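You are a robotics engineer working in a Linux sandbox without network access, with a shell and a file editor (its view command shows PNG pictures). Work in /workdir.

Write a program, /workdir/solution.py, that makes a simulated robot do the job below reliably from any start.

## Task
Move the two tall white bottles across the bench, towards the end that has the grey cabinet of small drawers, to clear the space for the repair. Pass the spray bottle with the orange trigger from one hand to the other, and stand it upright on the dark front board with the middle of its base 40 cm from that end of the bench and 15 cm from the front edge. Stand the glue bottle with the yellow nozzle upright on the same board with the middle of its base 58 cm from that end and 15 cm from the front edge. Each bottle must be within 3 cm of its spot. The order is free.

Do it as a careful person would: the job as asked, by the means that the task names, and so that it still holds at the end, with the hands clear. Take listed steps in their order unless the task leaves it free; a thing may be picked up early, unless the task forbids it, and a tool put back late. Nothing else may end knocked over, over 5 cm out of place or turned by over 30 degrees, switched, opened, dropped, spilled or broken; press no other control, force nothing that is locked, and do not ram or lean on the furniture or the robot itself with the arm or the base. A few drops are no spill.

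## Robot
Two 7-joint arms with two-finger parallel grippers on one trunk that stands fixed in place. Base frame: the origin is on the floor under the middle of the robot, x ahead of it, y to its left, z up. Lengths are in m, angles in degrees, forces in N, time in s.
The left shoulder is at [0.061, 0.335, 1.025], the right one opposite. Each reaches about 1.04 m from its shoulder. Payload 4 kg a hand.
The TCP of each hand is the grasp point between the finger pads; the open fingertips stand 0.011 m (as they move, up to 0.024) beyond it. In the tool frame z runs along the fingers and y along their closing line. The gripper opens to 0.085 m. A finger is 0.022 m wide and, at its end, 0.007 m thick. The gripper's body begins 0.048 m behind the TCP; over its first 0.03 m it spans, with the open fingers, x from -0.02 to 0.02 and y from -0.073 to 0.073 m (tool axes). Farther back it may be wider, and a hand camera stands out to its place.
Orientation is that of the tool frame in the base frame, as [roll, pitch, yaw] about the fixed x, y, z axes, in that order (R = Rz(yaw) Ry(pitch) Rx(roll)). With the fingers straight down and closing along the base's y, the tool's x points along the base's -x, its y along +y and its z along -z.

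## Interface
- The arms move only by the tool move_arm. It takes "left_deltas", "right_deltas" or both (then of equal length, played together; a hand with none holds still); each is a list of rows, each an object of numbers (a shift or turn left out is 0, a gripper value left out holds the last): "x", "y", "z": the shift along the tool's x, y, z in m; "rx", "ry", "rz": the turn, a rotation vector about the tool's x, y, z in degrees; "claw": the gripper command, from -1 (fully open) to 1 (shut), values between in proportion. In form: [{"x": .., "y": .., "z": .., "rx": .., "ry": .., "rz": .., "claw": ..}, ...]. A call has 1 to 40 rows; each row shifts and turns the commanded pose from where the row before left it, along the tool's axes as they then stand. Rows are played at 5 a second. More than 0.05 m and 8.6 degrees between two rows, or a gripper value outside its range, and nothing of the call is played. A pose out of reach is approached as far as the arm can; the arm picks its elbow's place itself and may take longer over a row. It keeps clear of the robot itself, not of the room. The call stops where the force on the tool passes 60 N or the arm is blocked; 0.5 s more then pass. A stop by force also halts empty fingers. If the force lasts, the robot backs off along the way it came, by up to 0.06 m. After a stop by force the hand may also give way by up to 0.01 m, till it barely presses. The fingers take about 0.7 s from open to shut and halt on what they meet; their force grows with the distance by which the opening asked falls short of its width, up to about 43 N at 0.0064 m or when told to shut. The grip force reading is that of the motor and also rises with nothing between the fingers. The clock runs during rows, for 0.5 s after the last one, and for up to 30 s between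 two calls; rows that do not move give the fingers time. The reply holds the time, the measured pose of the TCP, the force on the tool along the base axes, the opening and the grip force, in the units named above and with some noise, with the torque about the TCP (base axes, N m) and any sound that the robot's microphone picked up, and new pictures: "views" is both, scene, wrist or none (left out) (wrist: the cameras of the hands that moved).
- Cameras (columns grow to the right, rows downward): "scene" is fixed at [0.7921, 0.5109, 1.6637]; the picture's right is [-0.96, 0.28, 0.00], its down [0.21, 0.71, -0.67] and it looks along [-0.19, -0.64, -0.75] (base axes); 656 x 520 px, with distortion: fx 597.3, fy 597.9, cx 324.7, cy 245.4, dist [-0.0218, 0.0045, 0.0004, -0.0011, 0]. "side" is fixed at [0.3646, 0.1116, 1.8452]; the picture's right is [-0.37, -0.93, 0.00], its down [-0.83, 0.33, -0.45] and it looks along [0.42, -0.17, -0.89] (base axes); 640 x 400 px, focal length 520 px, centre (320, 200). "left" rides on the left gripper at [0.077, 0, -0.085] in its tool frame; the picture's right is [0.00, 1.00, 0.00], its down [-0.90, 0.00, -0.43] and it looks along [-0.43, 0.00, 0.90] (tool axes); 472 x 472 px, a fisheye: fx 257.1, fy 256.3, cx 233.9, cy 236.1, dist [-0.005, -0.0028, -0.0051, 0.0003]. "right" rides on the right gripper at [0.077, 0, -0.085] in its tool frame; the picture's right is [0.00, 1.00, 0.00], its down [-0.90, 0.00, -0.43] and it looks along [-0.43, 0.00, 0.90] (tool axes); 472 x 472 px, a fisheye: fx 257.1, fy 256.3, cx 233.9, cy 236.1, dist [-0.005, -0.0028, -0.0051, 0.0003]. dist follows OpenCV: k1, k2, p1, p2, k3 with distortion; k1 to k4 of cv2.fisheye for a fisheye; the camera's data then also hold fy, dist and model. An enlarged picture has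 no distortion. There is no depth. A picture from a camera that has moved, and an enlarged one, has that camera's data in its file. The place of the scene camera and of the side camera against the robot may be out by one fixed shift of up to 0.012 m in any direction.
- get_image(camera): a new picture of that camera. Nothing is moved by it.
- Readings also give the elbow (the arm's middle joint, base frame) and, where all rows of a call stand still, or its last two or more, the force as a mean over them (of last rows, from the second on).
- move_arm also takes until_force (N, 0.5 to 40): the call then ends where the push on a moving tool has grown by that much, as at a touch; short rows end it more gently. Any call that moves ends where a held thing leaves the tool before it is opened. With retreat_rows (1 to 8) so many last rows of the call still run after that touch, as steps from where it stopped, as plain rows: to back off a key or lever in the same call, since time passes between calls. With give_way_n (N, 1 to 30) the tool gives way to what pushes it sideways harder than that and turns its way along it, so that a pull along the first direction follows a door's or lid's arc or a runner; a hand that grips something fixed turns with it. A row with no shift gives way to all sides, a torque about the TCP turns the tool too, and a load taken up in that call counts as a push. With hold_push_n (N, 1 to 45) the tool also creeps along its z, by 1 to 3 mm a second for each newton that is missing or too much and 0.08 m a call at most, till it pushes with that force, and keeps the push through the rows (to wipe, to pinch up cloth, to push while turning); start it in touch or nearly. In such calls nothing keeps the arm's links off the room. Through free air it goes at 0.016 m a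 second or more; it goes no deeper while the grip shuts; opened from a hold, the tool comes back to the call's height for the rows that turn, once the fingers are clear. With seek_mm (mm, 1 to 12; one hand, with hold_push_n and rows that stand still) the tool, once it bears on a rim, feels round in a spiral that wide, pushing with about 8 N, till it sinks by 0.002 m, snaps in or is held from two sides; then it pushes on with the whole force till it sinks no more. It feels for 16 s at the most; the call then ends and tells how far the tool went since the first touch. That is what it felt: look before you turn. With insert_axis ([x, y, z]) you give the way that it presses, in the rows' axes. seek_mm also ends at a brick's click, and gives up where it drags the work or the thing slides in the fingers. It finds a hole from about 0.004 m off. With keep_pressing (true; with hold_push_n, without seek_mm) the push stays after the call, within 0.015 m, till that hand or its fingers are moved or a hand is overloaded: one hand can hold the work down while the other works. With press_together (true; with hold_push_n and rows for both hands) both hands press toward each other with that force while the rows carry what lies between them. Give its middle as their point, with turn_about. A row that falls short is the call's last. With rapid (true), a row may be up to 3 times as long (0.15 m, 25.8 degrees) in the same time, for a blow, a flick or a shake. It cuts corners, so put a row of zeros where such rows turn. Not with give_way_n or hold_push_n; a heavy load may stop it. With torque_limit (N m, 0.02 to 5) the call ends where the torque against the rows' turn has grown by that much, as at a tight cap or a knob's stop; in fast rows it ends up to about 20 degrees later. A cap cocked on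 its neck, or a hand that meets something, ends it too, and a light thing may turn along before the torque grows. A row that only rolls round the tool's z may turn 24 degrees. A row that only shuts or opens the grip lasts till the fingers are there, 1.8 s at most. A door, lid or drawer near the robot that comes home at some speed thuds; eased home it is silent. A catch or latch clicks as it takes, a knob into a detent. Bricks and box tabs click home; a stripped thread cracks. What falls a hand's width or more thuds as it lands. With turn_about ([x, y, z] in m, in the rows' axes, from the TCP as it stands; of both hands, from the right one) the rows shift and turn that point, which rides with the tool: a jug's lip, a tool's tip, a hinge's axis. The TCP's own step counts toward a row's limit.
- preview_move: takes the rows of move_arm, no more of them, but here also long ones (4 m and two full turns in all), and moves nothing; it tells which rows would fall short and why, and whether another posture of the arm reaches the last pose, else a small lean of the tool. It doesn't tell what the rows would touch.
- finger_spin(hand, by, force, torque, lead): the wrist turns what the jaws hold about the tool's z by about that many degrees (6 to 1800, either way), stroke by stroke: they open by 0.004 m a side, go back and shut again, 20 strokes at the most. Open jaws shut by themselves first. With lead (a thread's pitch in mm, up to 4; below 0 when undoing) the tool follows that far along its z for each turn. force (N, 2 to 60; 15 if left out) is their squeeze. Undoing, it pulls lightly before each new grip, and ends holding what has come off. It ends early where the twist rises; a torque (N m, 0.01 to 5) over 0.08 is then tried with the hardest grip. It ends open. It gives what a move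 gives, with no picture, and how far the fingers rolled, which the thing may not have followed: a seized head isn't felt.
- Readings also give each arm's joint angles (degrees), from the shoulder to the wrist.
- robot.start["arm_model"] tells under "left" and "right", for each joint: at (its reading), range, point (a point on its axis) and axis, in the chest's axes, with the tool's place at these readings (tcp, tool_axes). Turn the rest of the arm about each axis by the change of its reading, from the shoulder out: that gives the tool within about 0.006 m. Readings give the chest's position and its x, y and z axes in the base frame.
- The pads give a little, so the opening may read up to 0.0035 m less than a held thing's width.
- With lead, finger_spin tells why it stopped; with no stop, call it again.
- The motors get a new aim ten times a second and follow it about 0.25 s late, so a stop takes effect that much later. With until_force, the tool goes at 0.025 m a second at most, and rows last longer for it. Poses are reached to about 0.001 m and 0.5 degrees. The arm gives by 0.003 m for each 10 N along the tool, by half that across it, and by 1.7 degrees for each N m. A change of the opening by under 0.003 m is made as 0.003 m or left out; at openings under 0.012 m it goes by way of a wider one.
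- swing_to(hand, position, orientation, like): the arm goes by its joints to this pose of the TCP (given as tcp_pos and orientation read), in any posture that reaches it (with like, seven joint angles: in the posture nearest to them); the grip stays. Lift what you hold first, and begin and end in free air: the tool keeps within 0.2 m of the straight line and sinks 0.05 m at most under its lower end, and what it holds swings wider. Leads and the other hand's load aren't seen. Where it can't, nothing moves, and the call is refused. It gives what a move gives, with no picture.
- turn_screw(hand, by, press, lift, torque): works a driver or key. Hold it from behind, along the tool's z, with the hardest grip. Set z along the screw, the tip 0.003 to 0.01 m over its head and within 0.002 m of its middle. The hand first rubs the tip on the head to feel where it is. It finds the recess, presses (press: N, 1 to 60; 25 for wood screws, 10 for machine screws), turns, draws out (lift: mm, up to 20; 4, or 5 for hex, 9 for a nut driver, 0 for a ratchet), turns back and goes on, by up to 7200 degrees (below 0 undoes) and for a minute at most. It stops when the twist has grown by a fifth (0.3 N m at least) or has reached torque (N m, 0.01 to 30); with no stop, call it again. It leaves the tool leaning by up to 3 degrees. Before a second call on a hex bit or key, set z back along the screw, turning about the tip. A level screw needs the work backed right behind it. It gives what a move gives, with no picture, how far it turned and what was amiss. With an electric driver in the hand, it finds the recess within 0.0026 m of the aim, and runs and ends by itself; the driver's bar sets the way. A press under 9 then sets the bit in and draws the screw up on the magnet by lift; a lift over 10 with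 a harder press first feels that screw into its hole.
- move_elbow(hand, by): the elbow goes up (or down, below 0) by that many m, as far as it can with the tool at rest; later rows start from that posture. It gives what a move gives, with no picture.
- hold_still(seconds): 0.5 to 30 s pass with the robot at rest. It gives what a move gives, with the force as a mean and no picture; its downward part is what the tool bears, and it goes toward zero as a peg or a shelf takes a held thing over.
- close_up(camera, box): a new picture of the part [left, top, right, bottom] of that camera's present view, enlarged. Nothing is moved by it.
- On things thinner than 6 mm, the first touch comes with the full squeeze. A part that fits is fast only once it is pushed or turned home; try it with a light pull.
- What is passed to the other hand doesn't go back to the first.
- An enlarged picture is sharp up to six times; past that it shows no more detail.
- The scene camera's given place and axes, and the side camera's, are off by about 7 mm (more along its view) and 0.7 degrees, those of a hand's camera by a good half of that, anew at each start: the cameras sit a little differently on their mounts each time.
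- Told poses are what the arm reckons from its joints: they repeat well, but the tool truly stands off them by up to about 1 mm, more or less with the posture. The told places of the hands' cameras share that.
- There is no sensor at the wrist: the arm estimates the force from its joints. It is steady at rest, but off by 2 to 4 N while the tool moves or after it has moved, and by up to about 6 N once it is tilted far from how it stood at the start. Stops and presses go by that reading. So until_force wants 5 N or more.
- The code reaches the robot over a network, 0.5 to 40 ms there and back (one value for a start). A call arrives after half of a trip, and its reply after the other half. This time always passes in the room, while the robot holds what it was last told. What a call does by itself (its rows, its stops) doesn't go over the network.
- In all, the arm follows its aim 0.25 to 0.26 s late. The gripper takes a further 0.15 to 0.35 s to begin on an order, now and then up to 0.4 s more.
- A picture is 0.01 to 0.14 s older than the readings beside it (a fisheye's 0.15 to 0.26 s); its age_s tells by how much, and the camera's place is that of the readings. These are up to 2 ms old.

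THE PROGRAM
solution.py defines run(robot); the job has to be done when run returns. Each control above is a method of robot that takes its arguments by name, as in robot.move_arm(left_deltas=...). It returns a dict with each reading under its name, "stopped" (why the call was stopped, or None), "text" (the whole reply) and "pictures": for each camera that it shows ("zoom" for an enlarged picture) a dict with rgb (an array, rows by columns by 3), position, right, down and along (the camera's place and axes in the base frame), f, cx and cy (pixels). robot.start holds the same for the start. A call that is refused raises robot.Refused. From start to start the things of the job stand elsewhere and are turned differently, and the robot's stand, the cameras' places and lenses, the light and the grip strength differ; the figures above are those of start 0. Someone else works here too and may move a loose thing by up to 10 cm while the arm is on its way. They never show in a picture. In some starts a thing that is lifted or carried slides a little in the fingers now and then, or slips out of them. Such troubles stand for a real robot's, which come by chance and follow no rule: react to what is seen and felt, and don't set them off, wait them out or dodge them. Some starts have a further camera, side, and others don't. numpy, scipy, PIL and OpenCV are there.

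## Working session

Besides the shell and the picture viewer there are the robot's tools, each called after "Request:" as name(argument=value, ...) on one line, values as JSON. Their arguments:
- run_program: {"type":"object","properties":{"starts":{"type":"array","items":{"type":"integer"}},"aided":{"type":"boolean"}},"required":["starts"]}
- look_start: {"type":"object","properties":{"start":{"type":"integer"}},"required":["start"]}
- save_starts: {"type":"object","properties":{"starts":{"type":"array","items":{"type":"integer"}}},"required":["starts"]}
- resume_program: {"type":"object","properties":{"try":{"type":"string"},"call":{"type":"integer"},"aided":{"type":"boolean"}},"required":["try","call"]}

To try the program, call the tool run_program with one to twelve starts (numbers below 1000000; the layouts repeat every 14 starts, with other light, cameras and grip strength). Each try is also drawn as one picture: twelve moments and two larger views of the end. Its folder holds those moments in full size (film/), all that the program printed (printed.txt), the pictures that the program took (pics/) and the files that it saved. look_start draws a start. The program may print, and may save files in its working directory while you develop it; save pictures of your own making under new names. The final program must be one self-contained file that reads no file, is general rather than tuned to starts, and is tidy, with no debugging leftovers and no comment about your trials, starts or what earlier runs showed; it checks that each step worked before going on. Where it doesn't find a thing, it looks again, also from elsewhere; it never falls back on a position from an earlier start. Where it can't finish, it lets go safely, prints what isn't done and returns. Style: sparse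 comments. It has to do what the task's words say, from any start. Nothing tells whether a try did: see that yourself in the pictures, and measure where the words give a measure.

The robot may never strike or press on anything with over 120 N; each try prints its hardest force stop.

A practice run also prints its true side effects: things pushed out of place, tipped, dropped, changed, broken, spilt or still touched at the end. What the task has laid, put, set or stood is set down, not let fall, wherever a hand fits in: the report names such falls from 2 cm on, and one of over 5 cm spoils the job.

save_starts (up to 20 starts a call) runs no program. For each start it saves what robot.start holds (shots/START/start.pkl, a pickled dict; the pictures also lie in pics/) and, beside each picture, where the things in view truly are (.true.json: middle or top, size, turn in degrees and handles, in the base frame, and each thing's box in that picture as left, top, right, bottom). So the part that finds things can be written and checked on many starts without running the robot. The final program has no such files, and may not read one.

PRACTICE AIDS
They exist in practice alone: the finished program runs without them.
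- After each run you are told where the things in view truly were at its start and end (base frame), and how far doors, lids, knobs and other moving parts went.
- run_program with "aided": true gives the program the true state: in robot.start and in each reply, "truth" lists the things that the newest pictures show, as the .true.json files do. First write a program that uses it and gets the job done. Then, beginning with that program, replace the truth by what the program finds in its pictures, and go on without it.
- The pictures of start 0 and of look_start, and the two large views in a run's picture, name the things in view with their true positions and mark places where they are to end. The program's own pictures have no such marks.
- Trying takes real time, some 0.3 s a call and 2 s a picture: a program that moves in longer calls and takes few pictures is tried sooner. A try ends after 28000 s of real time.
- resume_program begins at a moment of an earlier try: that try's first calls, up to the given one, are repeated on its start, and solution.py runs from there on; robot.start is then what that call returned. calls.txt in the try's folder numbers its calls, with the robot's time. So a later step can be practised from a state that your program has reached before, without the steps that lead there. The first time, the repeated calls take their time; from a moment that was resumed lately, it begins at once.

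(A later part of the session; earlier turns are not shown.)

Request:
run_program(starts=[28,29,30,31,33,34,36,37,38,39,40,35])

```text
start 28: the program ran to its end; ended at 183 s after 159 calls; force stops 0; side effects: none; picture: runs/013_start28/film.png
truly, at the start (base frame, m): spray bottle middle [0.831, -0.319, 0.985], turned -90.0 degrees; bench front board top [0.78, -0.39, 0.85], turned -90.0 degrees; glue bottle middle [0.792, -0.18, 0.937], turned 43.0 degrees
truly, at the end (base frame, m): spray bottle middle [0.791, 0.229, 0.985], turned -55.0 degrees; bench front board top [0.78, -0.39, 0.85], turned -90.0 degrees; glue bottle middle [0.79, 0.046, 0.937], turned 33.0 degrees; spray bottle trigger middle [0.77, 0.259, 1.075], turned to -0.0 degrees (shut 0.0, open 20.0)
truly, parts that move: spray bottle trigger turns from 0 (shut) to 20 (open) degrees: -0 at the start, -0 to -0 on the way, -0 at the end; left stick yoke turns from -28 (shut) to 28 (open) degrees: 0.4 at the start, 0.4 to 0.4 on the way, 0.4 at the end; left control stick turns from 0 (shut) to 28 (open) degrees: 0 at the start, 0 to 0 on the way, 0 at the end; right stick yoke turns from -28 (shut) to 28 (open) degrees: 0.4 at the start, 0.4 to 0.4 on the way, 0.4 at the end; right control stick turns from 0 (shut) to 28 (open) degrees: 0 at the start, 0 to 0 on the way, 0 at the end; yellow toggle switch turns from -14 (shut) to 14 (open) degrees: 14 at the start, 14 to 14 on the way, 14 at the end; aerial tip slides from 0 (shut) to 145 (open) mm: -0 at the start, -0 to -0 on the way, -0 at the end; red toggle switch turns from -14 (shut) to 14 (open) degrees: 14 at the start, 14 to 14 on the way, 14 at the end

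start 29: the program ran to its end; ended at 238 s after 145 calls; force stops 0; side effects: glue bottle tipped; sprayer tipped; picture: runs/013_start29/film.png
truly, at the start (base frame, m): spray bottle middle [0.833, -0.225, 0.985], turned -90.0 degrees; bench front board top [0.78, -0.29, 0.85], turned -90.0 degrees; glue bottle middle [0.809, -0.065, 0.937], turned 50.0 degrees
truly, at the end (base frame, m): spray bottle middle [0.838, 0.032, 0.879], turned -143.0 degrees; bench front board top [0.78, -0.29, 0.85], turned -90.0 degrees; glue bottle middle [0.773, -0.223, 0.871], turned -136.0 degrees
truly, parts that move: spray bottle trigger turns from 0 (shut) to 20 (open) degrees: -0 at the start, -0 to -0 on the way, -0 at the end; left stick yoke turns from -28 (shut) to 28 (open) degrees: 0.4 at the start, 0.4 to 0.4 on the way, 0.4 at the end; right stick yoke turns from -28 (shut) to 28 (open) degrees: 0.4 at the start, 0.4 to 0.4 on the way, 0.4 at the end; left control stick turns from 0 (shut) to 28 (open) degrees: 0 at the start, 0 to 0 on the way, 0 at the end; yellow toggle switch turns from -14 (shut) to 14 (open) degrees: 14 at the start, 14 to 14 on the way, 14 at the end; right control stick turns from 0 (shut) to 28 (open) degrees: 0 at the start, 0 to 0 on the way, 0 at the end; aerial tip slides from 0 (shut) to 145 (open) mm: -0 at the start, -0 to -0 on the way, -0 at the end
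Setback: the spray bottle is no longer properly in the left hand. | Setback: the spray bottle is not where the left hand was going. | Not done: the spray bottle is not seen standing on its spot. | Not done: the glue bottle is not seen standing on its spot.

start 30: the program ran to its end; ended at 162 s after 154 calls; force stops 0; side effects: none; picture: runs/013_start30/film.png
truly, at the start (base frame, m): spray bottle middle [0.853, -0.274, 0.985], turned -90.0 degrees; bench front board top [0.78, -0.34, 0.85], turned -90.0 degrees; glue bottle middle [0.88, -0.159, 0.937], turned 121.0 degrees
truly, at the end (base frame, m): spray bottle middle [0.793, 0.277, 0.985], turned -55.0 degrees; bench front board top [0.78, -0.34, 0.85], turned -90.0 degrees; glue bottle middle [0.794, 0.091, 0.937], turned 138.0 degrees; spray bottle trigger middle [0.772, 0.307, 1.075], turned to -0.0 degrees (shut 0.0, open 20.0)
truly, parts that move: spray bottle trigger turns from 0 (shut) to 20 (open) degrees: -0 at the start, -0 to -0 on the way, -0 at the end; left stick yoke turns from -28 (shut) to 28 (open) degrees: 0.4 at the start, 0.4 to 0.4 on the way, 0.4 at the end; right stick yoke turns from -28 (shut) to 28 (open) degrees: 0.4 at the start, 0.4 to 0.4 on the way, 0.4 at the end; right control stick turns from 0 (shut) to 28 (open) degrees: 0 at the start, 0 to 0 on the way, 0 at the end; left control stick turns from 0 (shut) to 28 (open) degrees: 0 at the start, 0 to 0 on the way, 0 at the end; yellow toggle switch turns from -14 (shut) to 14 (open) degrees: 14 at the start, 14 to 14 on the way, 14 at the end; aerial tip slides from 0 (shut) to 145 (open) mm: -0 at the start, -0 to -0 on the way, -0 at the end; lamp knob turns from 0 (shut)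 to 90 (open) degrees: 90 at the start, 90 to 90 on the way, 90 at the end

start 31: the program ran to its end; ended at 158 s after 141 calls; force stops 0; side effects: none; picture: runs/013_start31/film.png
truly, at the start (base frame, m): spray bottle middle [0.726, -0.196, 0.985], turned -90.0 degrees; bench front board top [0.73, -0.34, 0.85], turned -90.0 degrees; glue bottle middle [0.76, -0.086, 0.937], turned 148.0 degrees
truly, at the end (base frame, m): spray bottle middle [0.738, 0.28, 0.985], turned -56.0 degrees; bench front board top [0.73, -0.34, 0.85], turned -90.0 degrees; glue bottle middle [0.738, 0.1, 0.937], turned 151.0 degrees; spray bottle trigger middle [0.717, 0.31, 1.075], turned to -0.0 degrees (shut 0.0, open 20.0)
truly, parts that move: spray bottle trigger turns from 0 (shut) to 20 (open) degrees: -0 at the start, -0 to -0 on the way, -0 at the end; left stick yoke turns from -28 (shut) to 28 (open) degrees: 0.4 at the start, 0.4 to 0.4 on the way, 0.4 at the end; right stick yoke turns from -28 (shut) to 28 (open) degrees: 0.4 at the start, 0.4 to 0.4 on the way, 0.4 at the end; left control stick turns from 0 (shut) to 28 (open) degrees: 0 at the start, 0 to 0 on the way, 0 at the end; right control stick turns from 0 (shut) to 28 (open) degrees: 0 at the start, 0 to 0 on the way, 0 at the end; yellow toggle switch turns from -14 (shut) to 14 (open) degrees: 14 at the start, 14 to 14 on the way, 14 at the end; aerial tip slides from 0 (shut) to 145 (open) mm: -0 at the start, -0 to -0 on the way, -0 at the end

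start 33: the program ran to its end; ended at 163 s after 150 calls; force stops 0; side effects: none; picture: runs/013_start33/film.png
truly, at the start (base frame, m): spray bottle middle [0.722, -0.357, 0.985], turned -90.0 degrees; bench front board top [0.73, -0.34, 0.85], turned -90.0 degrees; glue bottle middle [0.721, -0.123, 0.937], turned -122.0 degrees
truly, at the end (base frame, m): spray bottle middle [0.738, 0.277, 0.985], turned -55.0 degrees; bench front board top [0.73, -0.34, 0.85], turned -90.0 degrees; glue bottle middle [0.741, 0.094, 0.937], turned -144.0 degrees; spray bottle trigger middle [0.717, 0.307, 1.075], turned to -0.0 degrees (shut 0.0, open 20.0)
truly, parts that move: spray bottle trigger turns from 0 (shut) to 20 (open) degrees: -0 at the start, -0 to -0 on the way, -0 at the end; left stick yoke turns from -28 (shut) to 28 (open) degrees: 0.4 at the start, 0.4 to 0.4 on the way, 0.4 at the end; left control stick turns from 0 (shut) to 28 (open) degrees: 0 at the start, 0 to 0 on the way, 0 at the end; right stick yoke turns from -28 (shut) to 28 (open) degrees: 0.4 at the start, 0.4 to 0.4 on the way, 0.4 at the end; right control stick turns from 0 (shut) to 28 (open) degrees: 0 at the start, 0 to 0 on the way, 0 at the end; yellow toggle switch turns from -14 (shut) to 14 (open) degrees: 14 at the start, 14 to 14 on the way, 14 at the end; aerial tip slides from 0 (shut) to 145 (open) mm: -0 at the start, -0 to -0 on the way, -0 at the end; red toggle switch turns from -14 (shut) to 14 (open) degrees: 14 at the start, 14 to 14 on the way, 14 at the end
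Setback: the spray bottle has slid in the left hand.

start 34: the program ran to its end; ended at 179 s after 162 calls; force stops 0; side effects: none; picture: runs/013_start34/film.png
truly, at the start (base frame, m): spray bottle middle [0.712, -0.397, 0.985], turned -90.0 degrees; bench front board top [0.68, -0.34, 0.85], turned -90.0 degrees; glue bottle middle [0.708, -0.124, 0.937], turned 50.0 degrees
truly, at the end (base frame, m): spray bottle middle [0.689, 0.287, 0.985], turned -53.0 degrees; bench front board top [0.68, -0.34, 0.85], turned -90.0 degrees; glue bottle middle [0.69, 0.099, 0.937], turned 36.0 degrees; spray bottle trigger middle [0.667, 0.316, 1.075], turned to -0.0 degrees (shut 0.0, open 20.0); pliers middle [0.882, 0.352, 0.858], turned 10.0 degrees
truly, parts that move: spray bottle trigger turns from 0 (shut) to 20 (open) degrees: -0 at the start, -0 to -0 on the way, -0 at the end; left stick yoke turns from -28 (shut) to 28 (open) degrees: 0.4 at the start, 0.4 to 0.4 on the way, 0.4 at the end; right stick yoke turns from -28 (shut) to 28 (open) degrees: 0.4 at the start, 0.4 to 0.4 on the way, 0.4 at the end; right control stick turns from 0 (shut) to 28 (open) degrees: 0 at the start, 0 to 0 on the way, 0 at the end; left control stick turns from 0 (shut) to 28 (open) degrees: 0 at the start, 0 to 0 on the way, 0 at the end; yellow toggle switch turns from -14 (shut) to 14 (open) degrees: 14 at the start, 14 to 14 on the way, 14 at the end; aerial tip slides from 0 (shut) to 145 (open) mm: -0 at the start, -0 to -0 on the way, -0 at the end; red toggle switch turns from -14 (shut) to 14 (open) degrees: 14 at the start, 14 to 14 on the way, 14 at the end

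start 36: the program ran to its end; ended at 165 s after 162 calls; force stops 0; side effects: none; picture: runs/013_start36/film.png
truly, at the start (base frame, m): spray bottle middle [0.808, -0.399, 0.985], turned -90.0 degrees; bench front board top [0.73, -0.34, 0.85], turned -90.0 degrees; glue bottle middle [0.782, -0.127, 0.937], turned 88.0 degrees
truly, at the end (base frame, m): spray bottle middle [0.738, 0.28, 0.985], turned -53.0 degrees; bench front board top [0.73, -0.34, 0.85], turned -90.0 degrees; glue bottle middle [0.736, 0.097, 0.937], turned 45.0 degrees; spray bottle trigger middle [0.716, 0.309, 1.075], turned to -0.0 degrees (shut 0.0, open 20.0)
truly, parts that move: spray bottle trigger turns from 0 (shut) to 20 (open) degrees: -0 at the start, -0 to -0 on the way, -0 at the end; left stick yoke turns from -28 (shut) to 28 (open) degrees: 0.4 at the start, 0.4 to 0.4 on the way, 0.4 at the end; yellow toggle switch turns from -14 (shut) to 14 (open) degrees: 14 at the start, 14 to 14 on the way, 14 at the end; left control stick turns from 0 (shut) to 28 (open) degrees: 0 at the start, 0 to 0 on the way, 0 at the end; aerial tip slides from 0 (shut) to 145 (open) mm: -0 at the start, -0 to -0 on the way, -0 at the end; red toggle switch turns from -14 (shut) to 14 (open) degrees: 14 at the start, 14 to 14 on the way, 14 at the end; right stick yoke turns from -28 (shut) to 28 (open) degrees: 0.4 at the start, 0.4 to 0.4 on the way, 0.4 at the end; right control stick turns from 0 (shut) to 28 (open) degrees: 0 at the start, 0 to 0 on the way, 0 at the end
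Setback: the spray bottle has slid in the left hand.

start 37: the program ran to its end; ended at 162 s after 153 calls; force stops 0; side effects: none; picture: runs/013_start37/film.png
truly, at the start (base frame, m): spray bottle middle [0.755, -0.29, 0.985], turned -90.0 degrees; bench front board top [0.73, -0.29, 0.85], turned -90.0 degrees; glue bottle middle [0.745, -0.095, 0.937], turned -113.0 degrees
truly, at the end (base frame, m): spray bottle middle [0.738, 0.333, 0.985], turned -55.0 degrees; bench front board top [0.73, -0.29, 0.85], turned -90.0 degrees; glue bottle middle [0.736, 0.149, 0.937], turned -146.0 degrees; spray bottle trigger middle [0.718, 0.364, 1.075], turned to -0.0 degrees (shut 0.0, open 20.0)
truly, parts that move: spray bottle trigger turns from 0 (shut) to 20 (open) degrees: -0 at the start, -0 to -0 on the way, -0 at the end; left stick yoke turns from -28 (shut) to 28 (open) degrees: 0.4 at the start, 0.4 to 0.4 on the way, 0.4 at the end; right stick yoke turns from -28 (shut) to 28 (open) degrees: 0.4 at the start, 0.4 to 0.4 on the way, 0.4 at the end; right control stick turns from 0 (shut) to 28 (open) degrees: 0 at the start, 0 to 0 on the way, 0 at the end; left control stick turns from 0 (shut) to 28 (open) degrees: 0 at the start, 0 to 0 on the way, 0 at the end; yellow toggle switch turns from -14 (shut) to 14 (open) degrees: 14 at the start, 14 to 14 on the way, 14 at the end; red toggle switch turns from -14 (shut) to 14 (open) degrees: 14 at the start, 14 to 14 on the way, 14 at the end

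start 38: the program ran to its end; ended at 174 s after 165 calls; force stops 0; side effects: none; picture: runs/013_start38/film.png
truly, at the start (base frame, m): spray bottle middle [0.853, -0.422, 0.985], turned -90.0 degrees; bench front board top [0.78, -0.39, 0.85], turned -90.0 degrees; glue bottle middle [0.865, -0.209, 0.937], turned -71.0 degrees
truly, at the end (base frame, m): spray bottle middle [0.791, 0.226, 0.985], turned -55.0 degrees; bench front board top [0.78, -0.39, 0.85], turned -90.0 degrees; glue bottle middle [0.798, 0.037, 0.937], turned -60.0 degrees; spray bottle trigger middle [0.77, 0.256, 1.075], turned to -0.0 degrees (shut 0.0, open 20.0)
truly, parts that move: spray bottle trigger turns from 0 (shut) to 20 (open) degrees: -0 at the start, -0 to -0 on the way, -0 at the end; left stick yoke turns from -28 (shut) to 28 (open) degrees: 0.4 at the start, 0.4 to 0.4 on the way, 0.4 at the end; left control stick turns from 0 (shut) to 28 (open) degrees: 0 at the start, 0 to 0 on the way, 0 at the end; right stick yoke turns from -28 (shut) to 28 (open) degrees: 0.4 at the start, 0.4 to 0.4 on the way, 0.4 at the end; right control stick turns from 0 (shut) to 28 (open) degrees: 0 at the start, 0 to 0 on the way, 0 at the end; yellow toggle switch turns from -14 (shut) to 14 (open) degrees: 14 at the start, 14 to 14 on the way, 14 at the end; aerial tip slides from 0 (shut) to 145 (open) mm: -0 at the start, -0 to -0 on the way, -0 at the end; red toggle switch turns from -14 (shut) to 14 (open) degrees: 14 at the start, 14 to 14 on the way, 14 at the end

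start 39: the program ran to its end; ended at 255 s after 221 calls; force stops 0; side effects: none; picture: runs/013_start39/film.png
truly, at the start (base frame, m): spray bottle middle [0.718, -0.248, 0.985], turned -90.0 degrees; bench front board top [0.68, -0.34, 0.85], turned -90.0 degrees; glue bottle middle [0.695, -0.11, 0.937], turned 5.0 degrees
truly, at the end (base frame, m): spray bottle middle [0.692, 0.278, 0.985], turned -55.0 degrees; bench front board top [0.68, -0.34, 0.85], turned -90.0 degrees; glue bottle middle [0.692, 0.096, 0.937], turned 35.0 degrees; spray bottle trigger middle [0.671, 0.308, 1.075], turned to -0.0 degrees (shut 0.0, open 20.0); pliers middle [0.882, 0.352, 0.858], turned 10.0 degrees
truly, parts that move: spray bottle trigger turns from 0 (shut) to 20 (open) degrees: -0 at the start, -0 to -0 on the way, -0 at the end; left stick yoke turns from -28 (shut) to 28 (open) degrees: 0.4 at the start, 0.4 to 0.4 on the way, 0.4 at the end; left control stick turns from 0 (shut) to 28 (open) degrees: 0 at the start, 0 to 0 on the way, 0 at the end; right stick yoke turns from -28 (shut) to 28 (open) degrees: 0.4 at the start, 0.4 to 0.4 on the way, 0.4 at the end; right control stick turns from 0 (shut) to 28 (open) degrees: 0 at the start, 0 to 0 on the way, 0 at the end; red toggle switch turns from -14 (shut) to 14 (open) degrees: 14 at the start, 14 to 14 on the way, 14 at the end; yellow toggle switch turns from -14 (shut) to 14 (open) degrees: 14 at the start, 14 to 14 on the way, 14 at the end; aerial tip slides from 0 (shut) to 145 (open) mm: -0 at the start, -0 to -0 on the way, -0 at the end
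Setback: the glue bottle has slid in the right hand. | Setback: the glue bottle has slid in the right hand.

start 40: the program ran to its end; ended at 188 s after 182 calls; force stops 0; side effects: none; picture: runs/013_start40/film.png
truly, at the start (base frame, m): spray bottle middle [0.731, -0.253, 0.985], turned -90.0 degrees; bench front board top [0.73, -0.29, 0.85], turned -90.0 degrees; glue bottle middle [0.735, -0.116, 0.937], turned -105.0 degrees
truly, at the end (base frame, m): spray bottle middle [0.738, 0.335, 0.985], turned -55.0 degrees; bench front board top [0.73, -0.29, 0.85], turned -90.0 degrees; glue bottle middle [0.729, 0.145, 0.937], turned -145.0 degrees; spray bottle trigger middle [0.717, 0.365, 1.075], turned to -0.0 degrees (shut 0.0, open 20.0)
truly, parts that move: spray bottle trigger turns from 0 (shut) to 20 (open) degrees: -0 at the start, -0 to -0 on the way, -0 at the end; left stick yoke turns from -28 (shut) to 28 (open) degrees: 0.4 at the start, 0.4 to 0.4 on the way, 0.4 at the end; left control stick turns from 0 (shut) to 28 (open) degrees: 0 at the start, 0 to 0 on the way, 0 at the end; right stick yoke turns from -28 (shut) to 28 (open) degrees: 0.4 at the start, 0.4 to 0.4 on the way, 0.4 at the end; yellow toggle switch turns from -14 (shut) to 14 (open) degrees: 14 at the start, 14 to 14 on the way, 14 at the end; right control stick turns from 0 (shut) to 28 (open) degrees: 0 at the start, 0 to 0 on the way, 0 at the end; aerial tip slides from 0 (shut) to 145 (open) mm: -0 at the start, -0 to -0 on the way, -0 at the end; red toggle switch turns from -14 (shut) to 14 (open) degrees: 14 at the start, 14 to 14 on the way, 14 at the end
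Setback: the glue bottle has slid in the right hand.

start 35: the program ran to its end; ended at 299 s after 156 calls; force stops 0; side effects: none; picture: runs/013_start35/film.png
truly, at the start (base frame, m): spray bottle middle [0.786, -0.454, 0.985], turned -90.0 degrees; bench front board top [0.73, -0.39, 0.85], turned -90.0 degrees; glue bottle middle [0.765, -0.175, 0.937], turned -86.0 degrees
truly, at the end (base frame, m): spray bottle middle [0.743, 0.234, 0.985], turned -54.0 degrees; bench front board top [0.73, -0.39, 0.85], turned -90.0 degrees; glue bottle middle [0.74, 0.054, 0.937], turned -135.0 degrees; spray bottle trigger middle [0.722, 0.264, 1.075], turned to -0.0 degrees (shut 0.0, open 20.0)
truly, parts that move: spray bottle trigger turns from 0 (shut) to 20 (open) degrees: -0 at the start, -0 to -0 on the way, -0 at the end; right stick yoke turns from -28 (shut) to 28 (open) degrees: 0.4 at the start, 0.4 to 0.4 on the way, 0.4 at the end; right control stick turns from 0 (shut) to 28 (open) degrees: 0 at the start, 0 to 0 on the way, 0 at the end; red toggle switch turns from -14 (shut) to 14 (open) degrees: 14 at the start, 14 to 14 on the way, 14 at the end; yellow toggle switch turns from -14 (shut) to 14 (open) degrees: 14 at the start, 14 to 14 on the way, 14 at the end; left stick yoke turns from -28 (shut) to 28 (open) degrees: 0.4 at the start, 0.4 to 0.4 on the way, 0.4 at the end; left control stick turns from 0 (shut) to 28 (open) degrees: 0 at the start, 0 to 0 on the way, 0 at the end; aerial tip slides from 0 (shut) to 145 (open) mm: -0 at the start, -0 to -0 on the way, -0 at the end
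```

```bash
cd /workdir && cat runs/013_start29/log.txt && ls runs/013_start29 && wc -l dev/final.py
```

```text
>> find_bench
1.2 L move_ [0.342 0.158 1.22 ] -45 90 F [-1.0, 1.0, -0.6] gap 0.0852 0.0 [ 28   4  -4  70   0 106 149] 
2.3 R move_ [ 0.329 -0.554  1.24 ] -45 90 F [-0.4, 1.3, -0.9] gap 0.0852 0.2 [ -12    8   34   64   -4  110 -135] 
9.1 L swing [0.6   0.55  1.219] 0 70 F [2.0, -1.3, -0.1] gap 0.0852 0.0 [-22  27  13  42 -16  94  29] 
18.6 R swing [ 0.6  -0.45  1.24] 10 65 F [-1.8, 0.1, -0.1] gap 0.0852 0.1 [-28  20 -16  53  -5  85  24] 
BENCH [0.64  0.729 0.85 ] 0.15 None [array([ 0.7, -2.2, -5.6]), array([-1.2, -2. ,  4.5])]
>> survey
22.6 L move_ [0.56 0.42 1.17] -45 22 F [0.6, -1.0, 0.1] gap 0.0852 0.1 [-49  19  -6  97 -69  79 114] 
25.4 R move_ [ 0.56 -0.46  1.2 ] 28 22 F [-1.7, -1.1, -1.2] gap 0.0852 0.0 [-78  13 -38 102 -68  60 104] 
      OBS4 spra seen - [0.82] [ 0.833 -0.224  0.85 ] yaw -89 tilt 0.0 2.2s
      OBS4 glue seen - [0.78] [ 0.809 -0.06   0.85 ] yaw 52 tilt 0.0 2.2s
>> pick_up spray bottle   
>> close_on right spray bottle  140
30.9 R move_ [ 0.738 -0.341  1.034] 51 -4 F [-5.2, -4.2, -3.9] gap 0.0852 0.0 [-50  66 -44  84 -76  57 142] 
      OBS6 spra seen - [0.78] [ 0.833 -0.225  0.85 ] yaw -89 tilt 0.0 0.4s
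      OBS6 glue seen - [0.78] [ 0.809 -0.06   0.85 ] yaw 49 tilt 0.0 0.4s
32.9 R move_ [ 0.784 -0.285  1.039] 51 -4 F [-3.5, -2.3, -4.8] gap 0.0852 0.1 [-42  67 -45  79 -79  52 141] 
      OBS8 spra seen - [0.78] [ 0.834 -0.225  0.85 ] yaw -88 tilt 0.0 0.4s
      OBS8 glue seen - [0.76] [ 0.809 -0.06   0.85 ] yaw 49 tilt 0.0 0.4s
35.0 R move_ [ 0.833 -0.227  1.044] 51 -4 F [-3.7, -3.3, -3.9] gap 0.0852 0.0 [-34  69 -45  71 -80  47 139] 
      OBS10 spra seen - [0.82] [ 0.833 -0.226  0.85 ] yaw -89 tilt 0.0 0.5s
      OBS10 glue seen - [0.83] [ 0.808 -0.06   0.85 ] yaw 56 tilt 0.0 0.5s
37.3 R move_ [ 0.833 -0.227  1.044] 51 -4 F [-4.0, -3.8, -3.9] gap 0.0299 20.5 [-34  69 -45  72 -80  47 139] 
38.6 R move_ [ 0.833 -0.227  1.068] 51 -4 F [-4.0, -3.8, -12.5] gap 0.0299 20.7 [-34  67 -45  72 -80  47 137] 
      OBS12 spra seen right [0.74] [ 0.833 -0.225  0.875] yaw -89 tilt 0.4 rel [ 0.001 -0.     0.   ] 0.7s
      OBS12 glue seen - [0.68] [ 0.808 -0.06   0.85 ] yaw 56 tilt 0.0 0.7s
>> carry spray bottle 
41.4 R move_ [ 0.792 -0.215  1.069] 52 -4 F [-3.1, -3.4, -12.1] gap 0.0299 20.8 [-38  64 -48  82 -85  45 145] 
      OBS14 spra seen right [0.76] [ 0.793 -0.213  0.876] yaw -89 tilt 0.4 rel [ 0.001 -0.     0.001] 0.8s
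      OBS14 glue seen - [0.68] [ 0.808 -0.06   0.85 ] yaw 56 tilt 0.0 0.8s
44.0 R move_ [ 0.752 -0.203  1.068] 51 -4 F [-3.0, -2.7, -12.1] gap 0.0299 20.5 [-41  63 -51  92 -92  43 155] 
      OBS16 spra seen right [0.71] [ 0.754 -0.201  0.875] yaw -89 tilt 0.8 rel [ 0.001 -0.001  0.   ] 0.8s
      OBS16 glue seen - [0.75] [ 0.808 -0.06   0.85 ] yaw 56 tilt 0.0 0.8s
47.3 R move_ [ 0.711 -0.192  1.069] 51 -4 F [-3.7, -3.1, -12.9] gap 0.0299 20.7 [-44  60 -53 101 -98  44 164] 
      OBS18 spra seen right [0.72] [ 0.713 -0.189  0.876] yaw -89 tilt 0.8 rel [ 0.001 -0.     0.001] 0.7s
      OBS18 glue seen - [0.72] [ 0.808 -0.06   0.85 ] yaw 56 tilt 0.0 0.7s
50.0 R move_ [ 0.712 -0.139  1.069] 51 -4 F [-3.5, -2.2, -12.0] gap 0.0299 20.7 [ -38   60  -54  102 -108   42  173] 
      OBS20 spra seen right [0.74] [ 0.715 -0.136  0.876] yaw -89 tilt 1.0 rel [ 0.001 -0.001  0.001] 0.7s
      OBS20 glue seen - [0.67] [ 0.808 -0.06   0.85 ] yaw 56 tilt 0.0 0.7s
52.7 R move_ [ 0.711 -0.088  1.068] 51 -4 F [-4.0, -3.8, -12.5] gap 0.0299 20.7 [ -28   56  -45  103 -119   48  176] 
      OBS22 spra seen right [0.71] [ 0.713 -0.085  0.875] yaw -89 tilt 0.9 rel [ 0.001 -0.     0.001] 0.7s
      OBS22 glue seen - [0.57] [ 0.808 -0.06   0.85 ] yaw 56 tilt 0.0 0.7s
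55.6 R move_ [ 0.712 -0.036  1.068] 51 -4 F [-3.9, -2.8, -12.9] gap 0.0299 20.9 [ -15   52  -35  103 -128   54  175] 
      OBS24 spra seen right [0.73] [ 0.714 -0.032  0.875] yaw -89 tilt 0.9 rel [ 0.001 -0.     0.001] 0.8s
      OBS24 glue seen - [0.46] [ 0.808 -0.06   0.85 ] yaw 56 tilt 0.0 0.8s
58.3 R move_ [0.711 0.016 1.068] 51 -4 F [-4.8, -1.8, -12.2] gap 0.0299 20.8 [  -1   49  -21  102 -136   60  171] 
      OBS26 spra seen right [0.7] [0.711 0.02  0.875] yaw -89 tilt 0.8 rel [ 0.001 -0.001  0.001] 0.7s
      OBS26 glue seen - [0.6] [ 0.808 -0.06   0.85 ] yaw 56 tilt 0.0 0.7s
61.0 R move_ [0.711 0.068 1.068] 51 -4 F [-4.5, -4.2, -11.4] gap 0.0299 20.5 [  14   48   -8   99 -143   63  165] 
      OBS28 spra seen right [0.72] [0.712 0.072 0.875] yaw -89 tilt 0.8 rel [ 0.001 -0.001  0.001] 0.7s
      OBS28 glue seen - [0.0] [ 0.808 -0.06   0.85 ] yaw 56 tilt 0.0 0.7s
63.0 R move_ [0.727 0.084 1.068] 62 -4 F [-4.6, -2.7, -12.7] gap 0.0299 21.0 [  10   52   -8   86 -125   62  152] 
      OBS30 spra seen right [0.76] [0.726 0.088 0.875] yaw -79 tilt 0.8 rel [ 0.001 -0.001  0.001] 0.7s
      OBS30 glue seen - [0.0] [ 0.808 -0.06   0.85 ] yaw 56 tilt 0.0 0.7s
64.9 R move_ [0.741 0.099 1.068] 72 -4 F [-3.6, -2.9, -11.6] gap 0.0299 20.9 [  10   59   -7   71 -110   66  137] 
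      OBS32 spra seen right [0.73] [0.743 0.103 0.874] yaw -69 tilt 1.1 rel [ 0.    -0.001  0.001] 0.7s
      OBS32 glue seen - [0.0] [ 0.808 -0.06   0.85 ] yaw 56 tilt 0.0 0.7s
>> pass_over
>> close_on left spray bottle  0
68.5 L move_ [0.683 0.252 0.992] -69 15 F [-0.8, -0.7, -0.2] gap 0.0852 0.1 [-30  52 -15  82 -70  71 131] 
      OBS34 spra seen right [0.58, 0.58] [0.746 0.102 0.875] yaw -69 tilt 1.2 rel [0.001 0.    0.001] 1.9s
      OBS34 glue seen - [0.0] [ 0.808 -0.06   0.85 ] yaw 56 tilt 0.0 1.9s
72.2 L move_ [0.711 0.184 0.974] -68 15 F [1.0, -1.1, 0.0] gap 0.0852 0.1 [-23  55 -18  82 -75  63 132] 
      OBS36 spra seen right [0.62] [0.746 0.101 0.875] yaw -68 tilt 1.1 rel [0.001 0.    0.001] 0.6s
      OBS36 glue seen - [0.0] [ 0.808 -0.06   0.85 ] yaw 56 tilt 0.0 0.6s
74.5 L move_ [0.739 0.115 0.956] -68 15 F [0.6, -1.5, -0.2] gap 0.0852 0.1 [-16  58 -19  79 -78  57 131] 
      OBS38 spra seen right [0.68] [0.747 0.097 0.875] yaw -69 tilt 1.7 rel [0.001 0.001 0.   ] 0.5s
      OBS38 glue seen - [0.0] [ 0.808 -0.06   0.85 ] yaw 56 tilt 0.0 0.5s
76.9 L move_ [0.738 0.116 0.956] -68 15 F [-1.9, -0.9, 0.3] gap 0.0564 21.1 [-16  58 -18  79 -79  57 132] 
78.4 R move_ [0.738 0.102 1.068] 72 -4 F [-8.1, -3.8, -10.7] gap 0.0848 0.0 [  10   59   -8   72 -111   66  137] 
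      OBS40 spra seen left [0.81] [0.743 0.115 0.875] yaw -67 tilt 10.0 rel [ 0.003 -0.002  0.017] 0.5s
      OBS40 glue seen - [0.0] [ 0.808 -0.06   0.85 ] yaw 56 tilt 0.0 0.5s
80.1 R move_ [0.738 0.102 1.065] 72 -4 F [-6.8, -3.4, -8.1] gap 0.0852 0.0 [  10   59   -8   72 -111   66  138] 
83.0 R move_ [ 0.705 -0.014  1.056] 72 -4 F [-3.6, -3.4, -3.3] gap 0.0852 0.0 [  -1   55   -6   84 -105   76  143] 
84.1 R hold_ [ 0.705 -0.014  1.056] 72 -4 F [-3.6, -3.5, -3.5] gap 0.0852 0.1 [  -1   55   -6   84 -105   76  143] 
85.2 R hold_ [ 0.705 -0.014  1.056] 72 -4 F [-3.5, -3.4, -3.5] gap 0.0852 0.0 [  -1   55   -6   84 -105   76  143] 
86.3 R hold_ [ 0.705 -0.014  1.056] 72 -4 F [-3.6, -3.5, -3.4] gap 0.0852 0.1 [  -1   55   -6   84 -105   76  143] 
      OBS42 spra UNSEEN left [0.08, 0.09] [0.742 0.114 0.874] yaw -67 tilt 10.4 rel [ 0.003 -0.002  0.017] 3.9s
      OBS42 glue seen - [0.02, 0.16, 0.27, 0.42, 0.45, 0.43, 0.0] [ 0.808 -0.06   0.85 ] yaw 56 tilt 0.0 3.9s
Setback: the spray bottle is no longer properly in the left hand.
>> let_go
      OBS44 spra UNSEEN left [0.07, 0.09] [0.742 0.114 0.874] yaw -67 tilt 10.4 rel [ 0.003 -0.002  0.017] 3.5s
      OBS44 glue seen - [0.02, 0.15, 0.3, 0.43, 0.45, 0.06, 0.43] [ 0.808 -0.06   0.85 ] yaw 56 tilt 0.0 3.5s
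>> set_down spray bottle 
95.3 L move_ [0.735 0.126 0.948] -68 8 F [0.2, 0.8, 5.5] gap 0.0564 20.4 [-20  63 -21  79 -82  61 139] 
96.4 L hold_ [0.735 0.126 0.948] -68 8 F [0.3, 0.8, 5.3] gap 0.0564 19.7 [-20  63 -21  79 -82  61 139] 
97.5 L hold_ [0.735 0.126 0.948] -68 8 F [0.1, 0.7, 5.3] gap 0.0564 20.5 [-20  63 -21  79 -82  61 139] 
98.6 L hold_ [0.735 0.126 0.948] -68 8 F [0.5, 0.7, 5.3] gap 0.0564 20.8 [-20  63 -21  79 -82  61 139] 
100.6 L move_ [0.735 0.126 0.948] -68 8 F [1.8, -1.7, -0.1] gap 0.0564 19.9 [-20  63 -21  79 -82  61 139] stopped in row 7 (left hand): the force on the tool changed by as much as was asked; the c
      OBS46 spra UNSEEN left [0.06, 0.1] [0.743 0.115 0.868] yaw -67 tilt 3.2 rel [ 0.003 -0.002  0.017] 3.5s
      OBS46 glue seen - [0.0, 0.35, 0.36, 0.31, 0.27, 0.34, 0.24] [ 0.808 -0.06   0.85 ] yaw 56 tilt 0.0 3.5s
106.0 L move_ [0.735 0.126 0.948] -68 8 F [2.3, -2.2, 0.7] gap 0.0564 20.1 [-20  63 -22  79 -82  61 140] stopped in row 7 (left hand): the force on the tool changed by as much as was asked; the c
      OBS48 spra UNSEEN left [0.06, 0.04] [0.743 0.115 0.868] yaw -67 tilt 3.2 rel [ 0.003 -0.002  0.017] 3.4s
      OBS48 glue seen - [0.0, 0.36, 0.35, 0.29, 0.27, 0.25, 0.35] [ 0.808 -0.06   0.85 ] yaw 56 tilt 0.0 3.4s
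111.3 L move_ [0.735 0.126 0.948] -68 8 F [1.7, -1.8, 1.0] gap 0.0564 20.0 [-20  63 -22  80 -82  61 140] stopped in row 7 (left hand): the force on the tool changed by as much as was asked; the c
      OBS50 spra UNSEEN left [0.05, 0.1] [0.743 0.115 0.868] yaw -67 tilt 3.2 rel [ 0.003 -0.002  0.017] 3.3s
      OBS50 glue seen - [0.0, 0.33, 0.27, 0.33, 0.24, 0.16, 0.25] [ 0.808 -0.06   0.85 ] yaw 56 tilt 0.0 3.3s
116.0 L move_ [0.735 0.125 0.948] -68 8 F [0.9, -2.0, -0.6] gap 0.0848 0.0 [-20  63 -22  80 -82  61 140] 
117.1 L move_ [0.735 0.126 0.944] -68 8 F [1.3, -1.7, -0.2] gap 0.0848 0.0 [-20  64 -22  79 -82  61 141] 
119.2 L move_ [0.691 0.237 0.96 ] -68 8 F [0.9, -1.1, -0.2] gap 0.0848 0.1 [-31  60 -19  84 -75  70 140] 
>> survey
122.4 L move_ [0.56 0.42 1.17] -45 22 F [0.3, -1.4, -1.0] gap 0.0848 0.0 [-52  19 -10  97 -68  77 113] 
127.0 R move_ [ 0.559 -0.46   1.2  ] 28 22 F [-2.3, -1.4, -2.6] gap 0.0852 0.0 [-32  10  19 104 -77  72 108] 
      OBS52 spra UNSEEN - [0.0, 0.12, 0.04, 0.14, 0.01, 0.01] [0.743 0.115 0.868] yaw -67 tilt 3.2 13.6s
      OBS52 glue UNSEEN - [0.0, 0.05, 0.01, 0.05, 0.04, 0.02, 0.01] [ 0.808 -0.06   0.85 ] yaw 56 tilt 0.0 13.6s
144.1 L move_ [0.6  0.1  1.25] -35 45 F [0.4, -1.5, -0.5] gap 0.0848 0.1 [  9   9  -8  76 -15  52  23] 
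147.7 R move_ [ 0.6   -0.15   1.251] 20 45 F [-2.4, -0.6, -0.8] gap 0.0852 0.1 [  5   6 -14  80   0  50   2] 
      OBS54 spra UNSEEN - [0.0, 0.09, 0.07, 0.02, 0.11, 0.11, 0.04] [0.743 0.115 0.868] yaw -67 tilt 3.2 14.8s
      OBS54 glue UNSEEN - [0.02, 0.05, 0.04, 0.05, 0.01, 0.07, 0.02] [ 0.808 -0.06   0.85 ] yaw 56 tilt 0.0 14.8s
165.2 L move_ [0.599 0.351 1.251] 0 45 F [1.2, 0.3, -1.3] gap 0.0848 0.2 [-1  1  3 85 -3 49  5] 
168.6 R move_ [ 0.6   -0.501  1.25 ] 0 45 F [-1.6, 1.3, 0.4] gap 0.0852 0.1 [-22   7   7  79 -26  56  36] 
      OBS56 spra seen - [0.07, 0.17, 0.36, 0.02, 0.06, 0.04] [0.785 0.098 0.85 ] yaw 117 tilt 0.0 9.6s
      OBS56 glue UNSEEN - [0.0, 0.0, 0.2, 0.03, 0.01, 0.02, 0.01] [ 0.808 -0.06   0.85 ] yaw 56 tilt 0.0 9.6s
>> pick_up spray bottle   
>> close_on left spray bottle  180
182.5 L move_ [0.712 0.243 0.968] -63 15 F [-0.8, -1.6, 0.9] gap 0.0848 0.0 [-40  60 -38  84 -60  50 128] 
      OBS58 spra UNSEEN - [0.04, 0.11] [0.785 0.098 0.85 ] yaw 117 tilt 0.0 4.8s
      OBS58 glue UNSEEN - [0.0, 0.09, 0.01, 0.02, 0.01, 0.04, 0.01] [ 0.808 -0.06   0.85 ] yaw 56 tilt 0.0 4.8s
Setback: the spray bottle is not where the left hand was going.
>> let_go
      OBS60 spra UNSEEN - [0.05, 0.12, 0.02] [0.785 0.098 0.85 ] yaw 117 tilt 0.0 6.8s
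      OBS60 glue UNSEEN - [0.0, 0.1, 0.02, 0.01, 0.0, 0.01, 0.04] [ 0.808 -0.06   0.85 ] yaw 56 tilt 0.0 6.8s
>> survey
197.5 L move_ [0.561 0.42  1.171] -45 22 F [0.3, -1.4, -0.4] gap 0.0848 0.0 [-71  23 -37  96 -60  68 108] 
199.8 R move_ [ 0.56  -0.46   1.201] 28 22 F [-3.1, -1.9, -0.8] gap 0.0852 0.0 [-53  10  -7 103 -73  67 107] 
      OBS62 spra UNSEEN - [0.0, 0.02, 0.11, 0.03, 0.01] [0.785 0.098 0.85 ] yaw 117 tilt 0.0 10.9s
      OBS62 glue UNSEEN - [0.0, 0.04, 0.01, 0.05, 0.04, 0.0, 0.01] [ 0.808 -0.06   0.85 ] yaw 56 tilt 0.0 10.9s
214.2 L move_ [0.6   0.1   1.251] -35 45 F [0.1, -2.0, 0.6] gap 0.0848 0.1 [ -6  10 -28  76  -7  52  18] 
217.7 R move_ [ 0.601 -0.15   1.249] 20 45 F [-2.4, -0.4, -1.8] gap 0.0852 0.1 [-12   7 -34  79   6  50  -2] 
      OBS64 spra UNSEEN - [0.0, 0.09, 0.05, 0.12, 0.11, 0.04, 0.09] [0.785 0.098 0.85 ] yaw 117 tilt 0.0 13.6s
      OBS64 glue UNSEEN - [0.02, 0.06, 0.03, 0.05, 0.02, 0.02, 0.08] [ 0.808 -0.06   0.85 ] yaw 56 tilt 0.0 13.6s
234.1 L move_ [0.601 0.351 1.25 ] 0 45 F [1.0, -1.2, -0.5] gap 0.0848 0.1 [-18   2 -15  84  -3  50   5] 
237.4 R move_ [ 0.599 -0.5    1.249] 0 45 F [-1.4, 0.0, -0.8] gap 0.0852 0.0 [-39   7 -13  78 -21  55  32] 
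      OBS66 spra UNSEEN - [0.14, 0.19, 0.18, 0.02, 0.07, 0.21, 0.04] [0.785 0.098 0.85 ] yaw 117 tilt 0.0 11.0s
      OBS66 glue UNSEEN - [0.0, 0.19, 0.02, 0.11, 0.01, 0.03, 0.01] [ 0.808 -0.06   0.85 ] yaw 56 tilt 0.0 11.0s
Not done: the spray bottle is not seen standing on its spot.
Not done: the glue bottle is not seen standing on its spot.
calls.txt
film
film.png
log.txt
pics
printed.txt
shots.pkl
solution.py
920 dev/final.py
```

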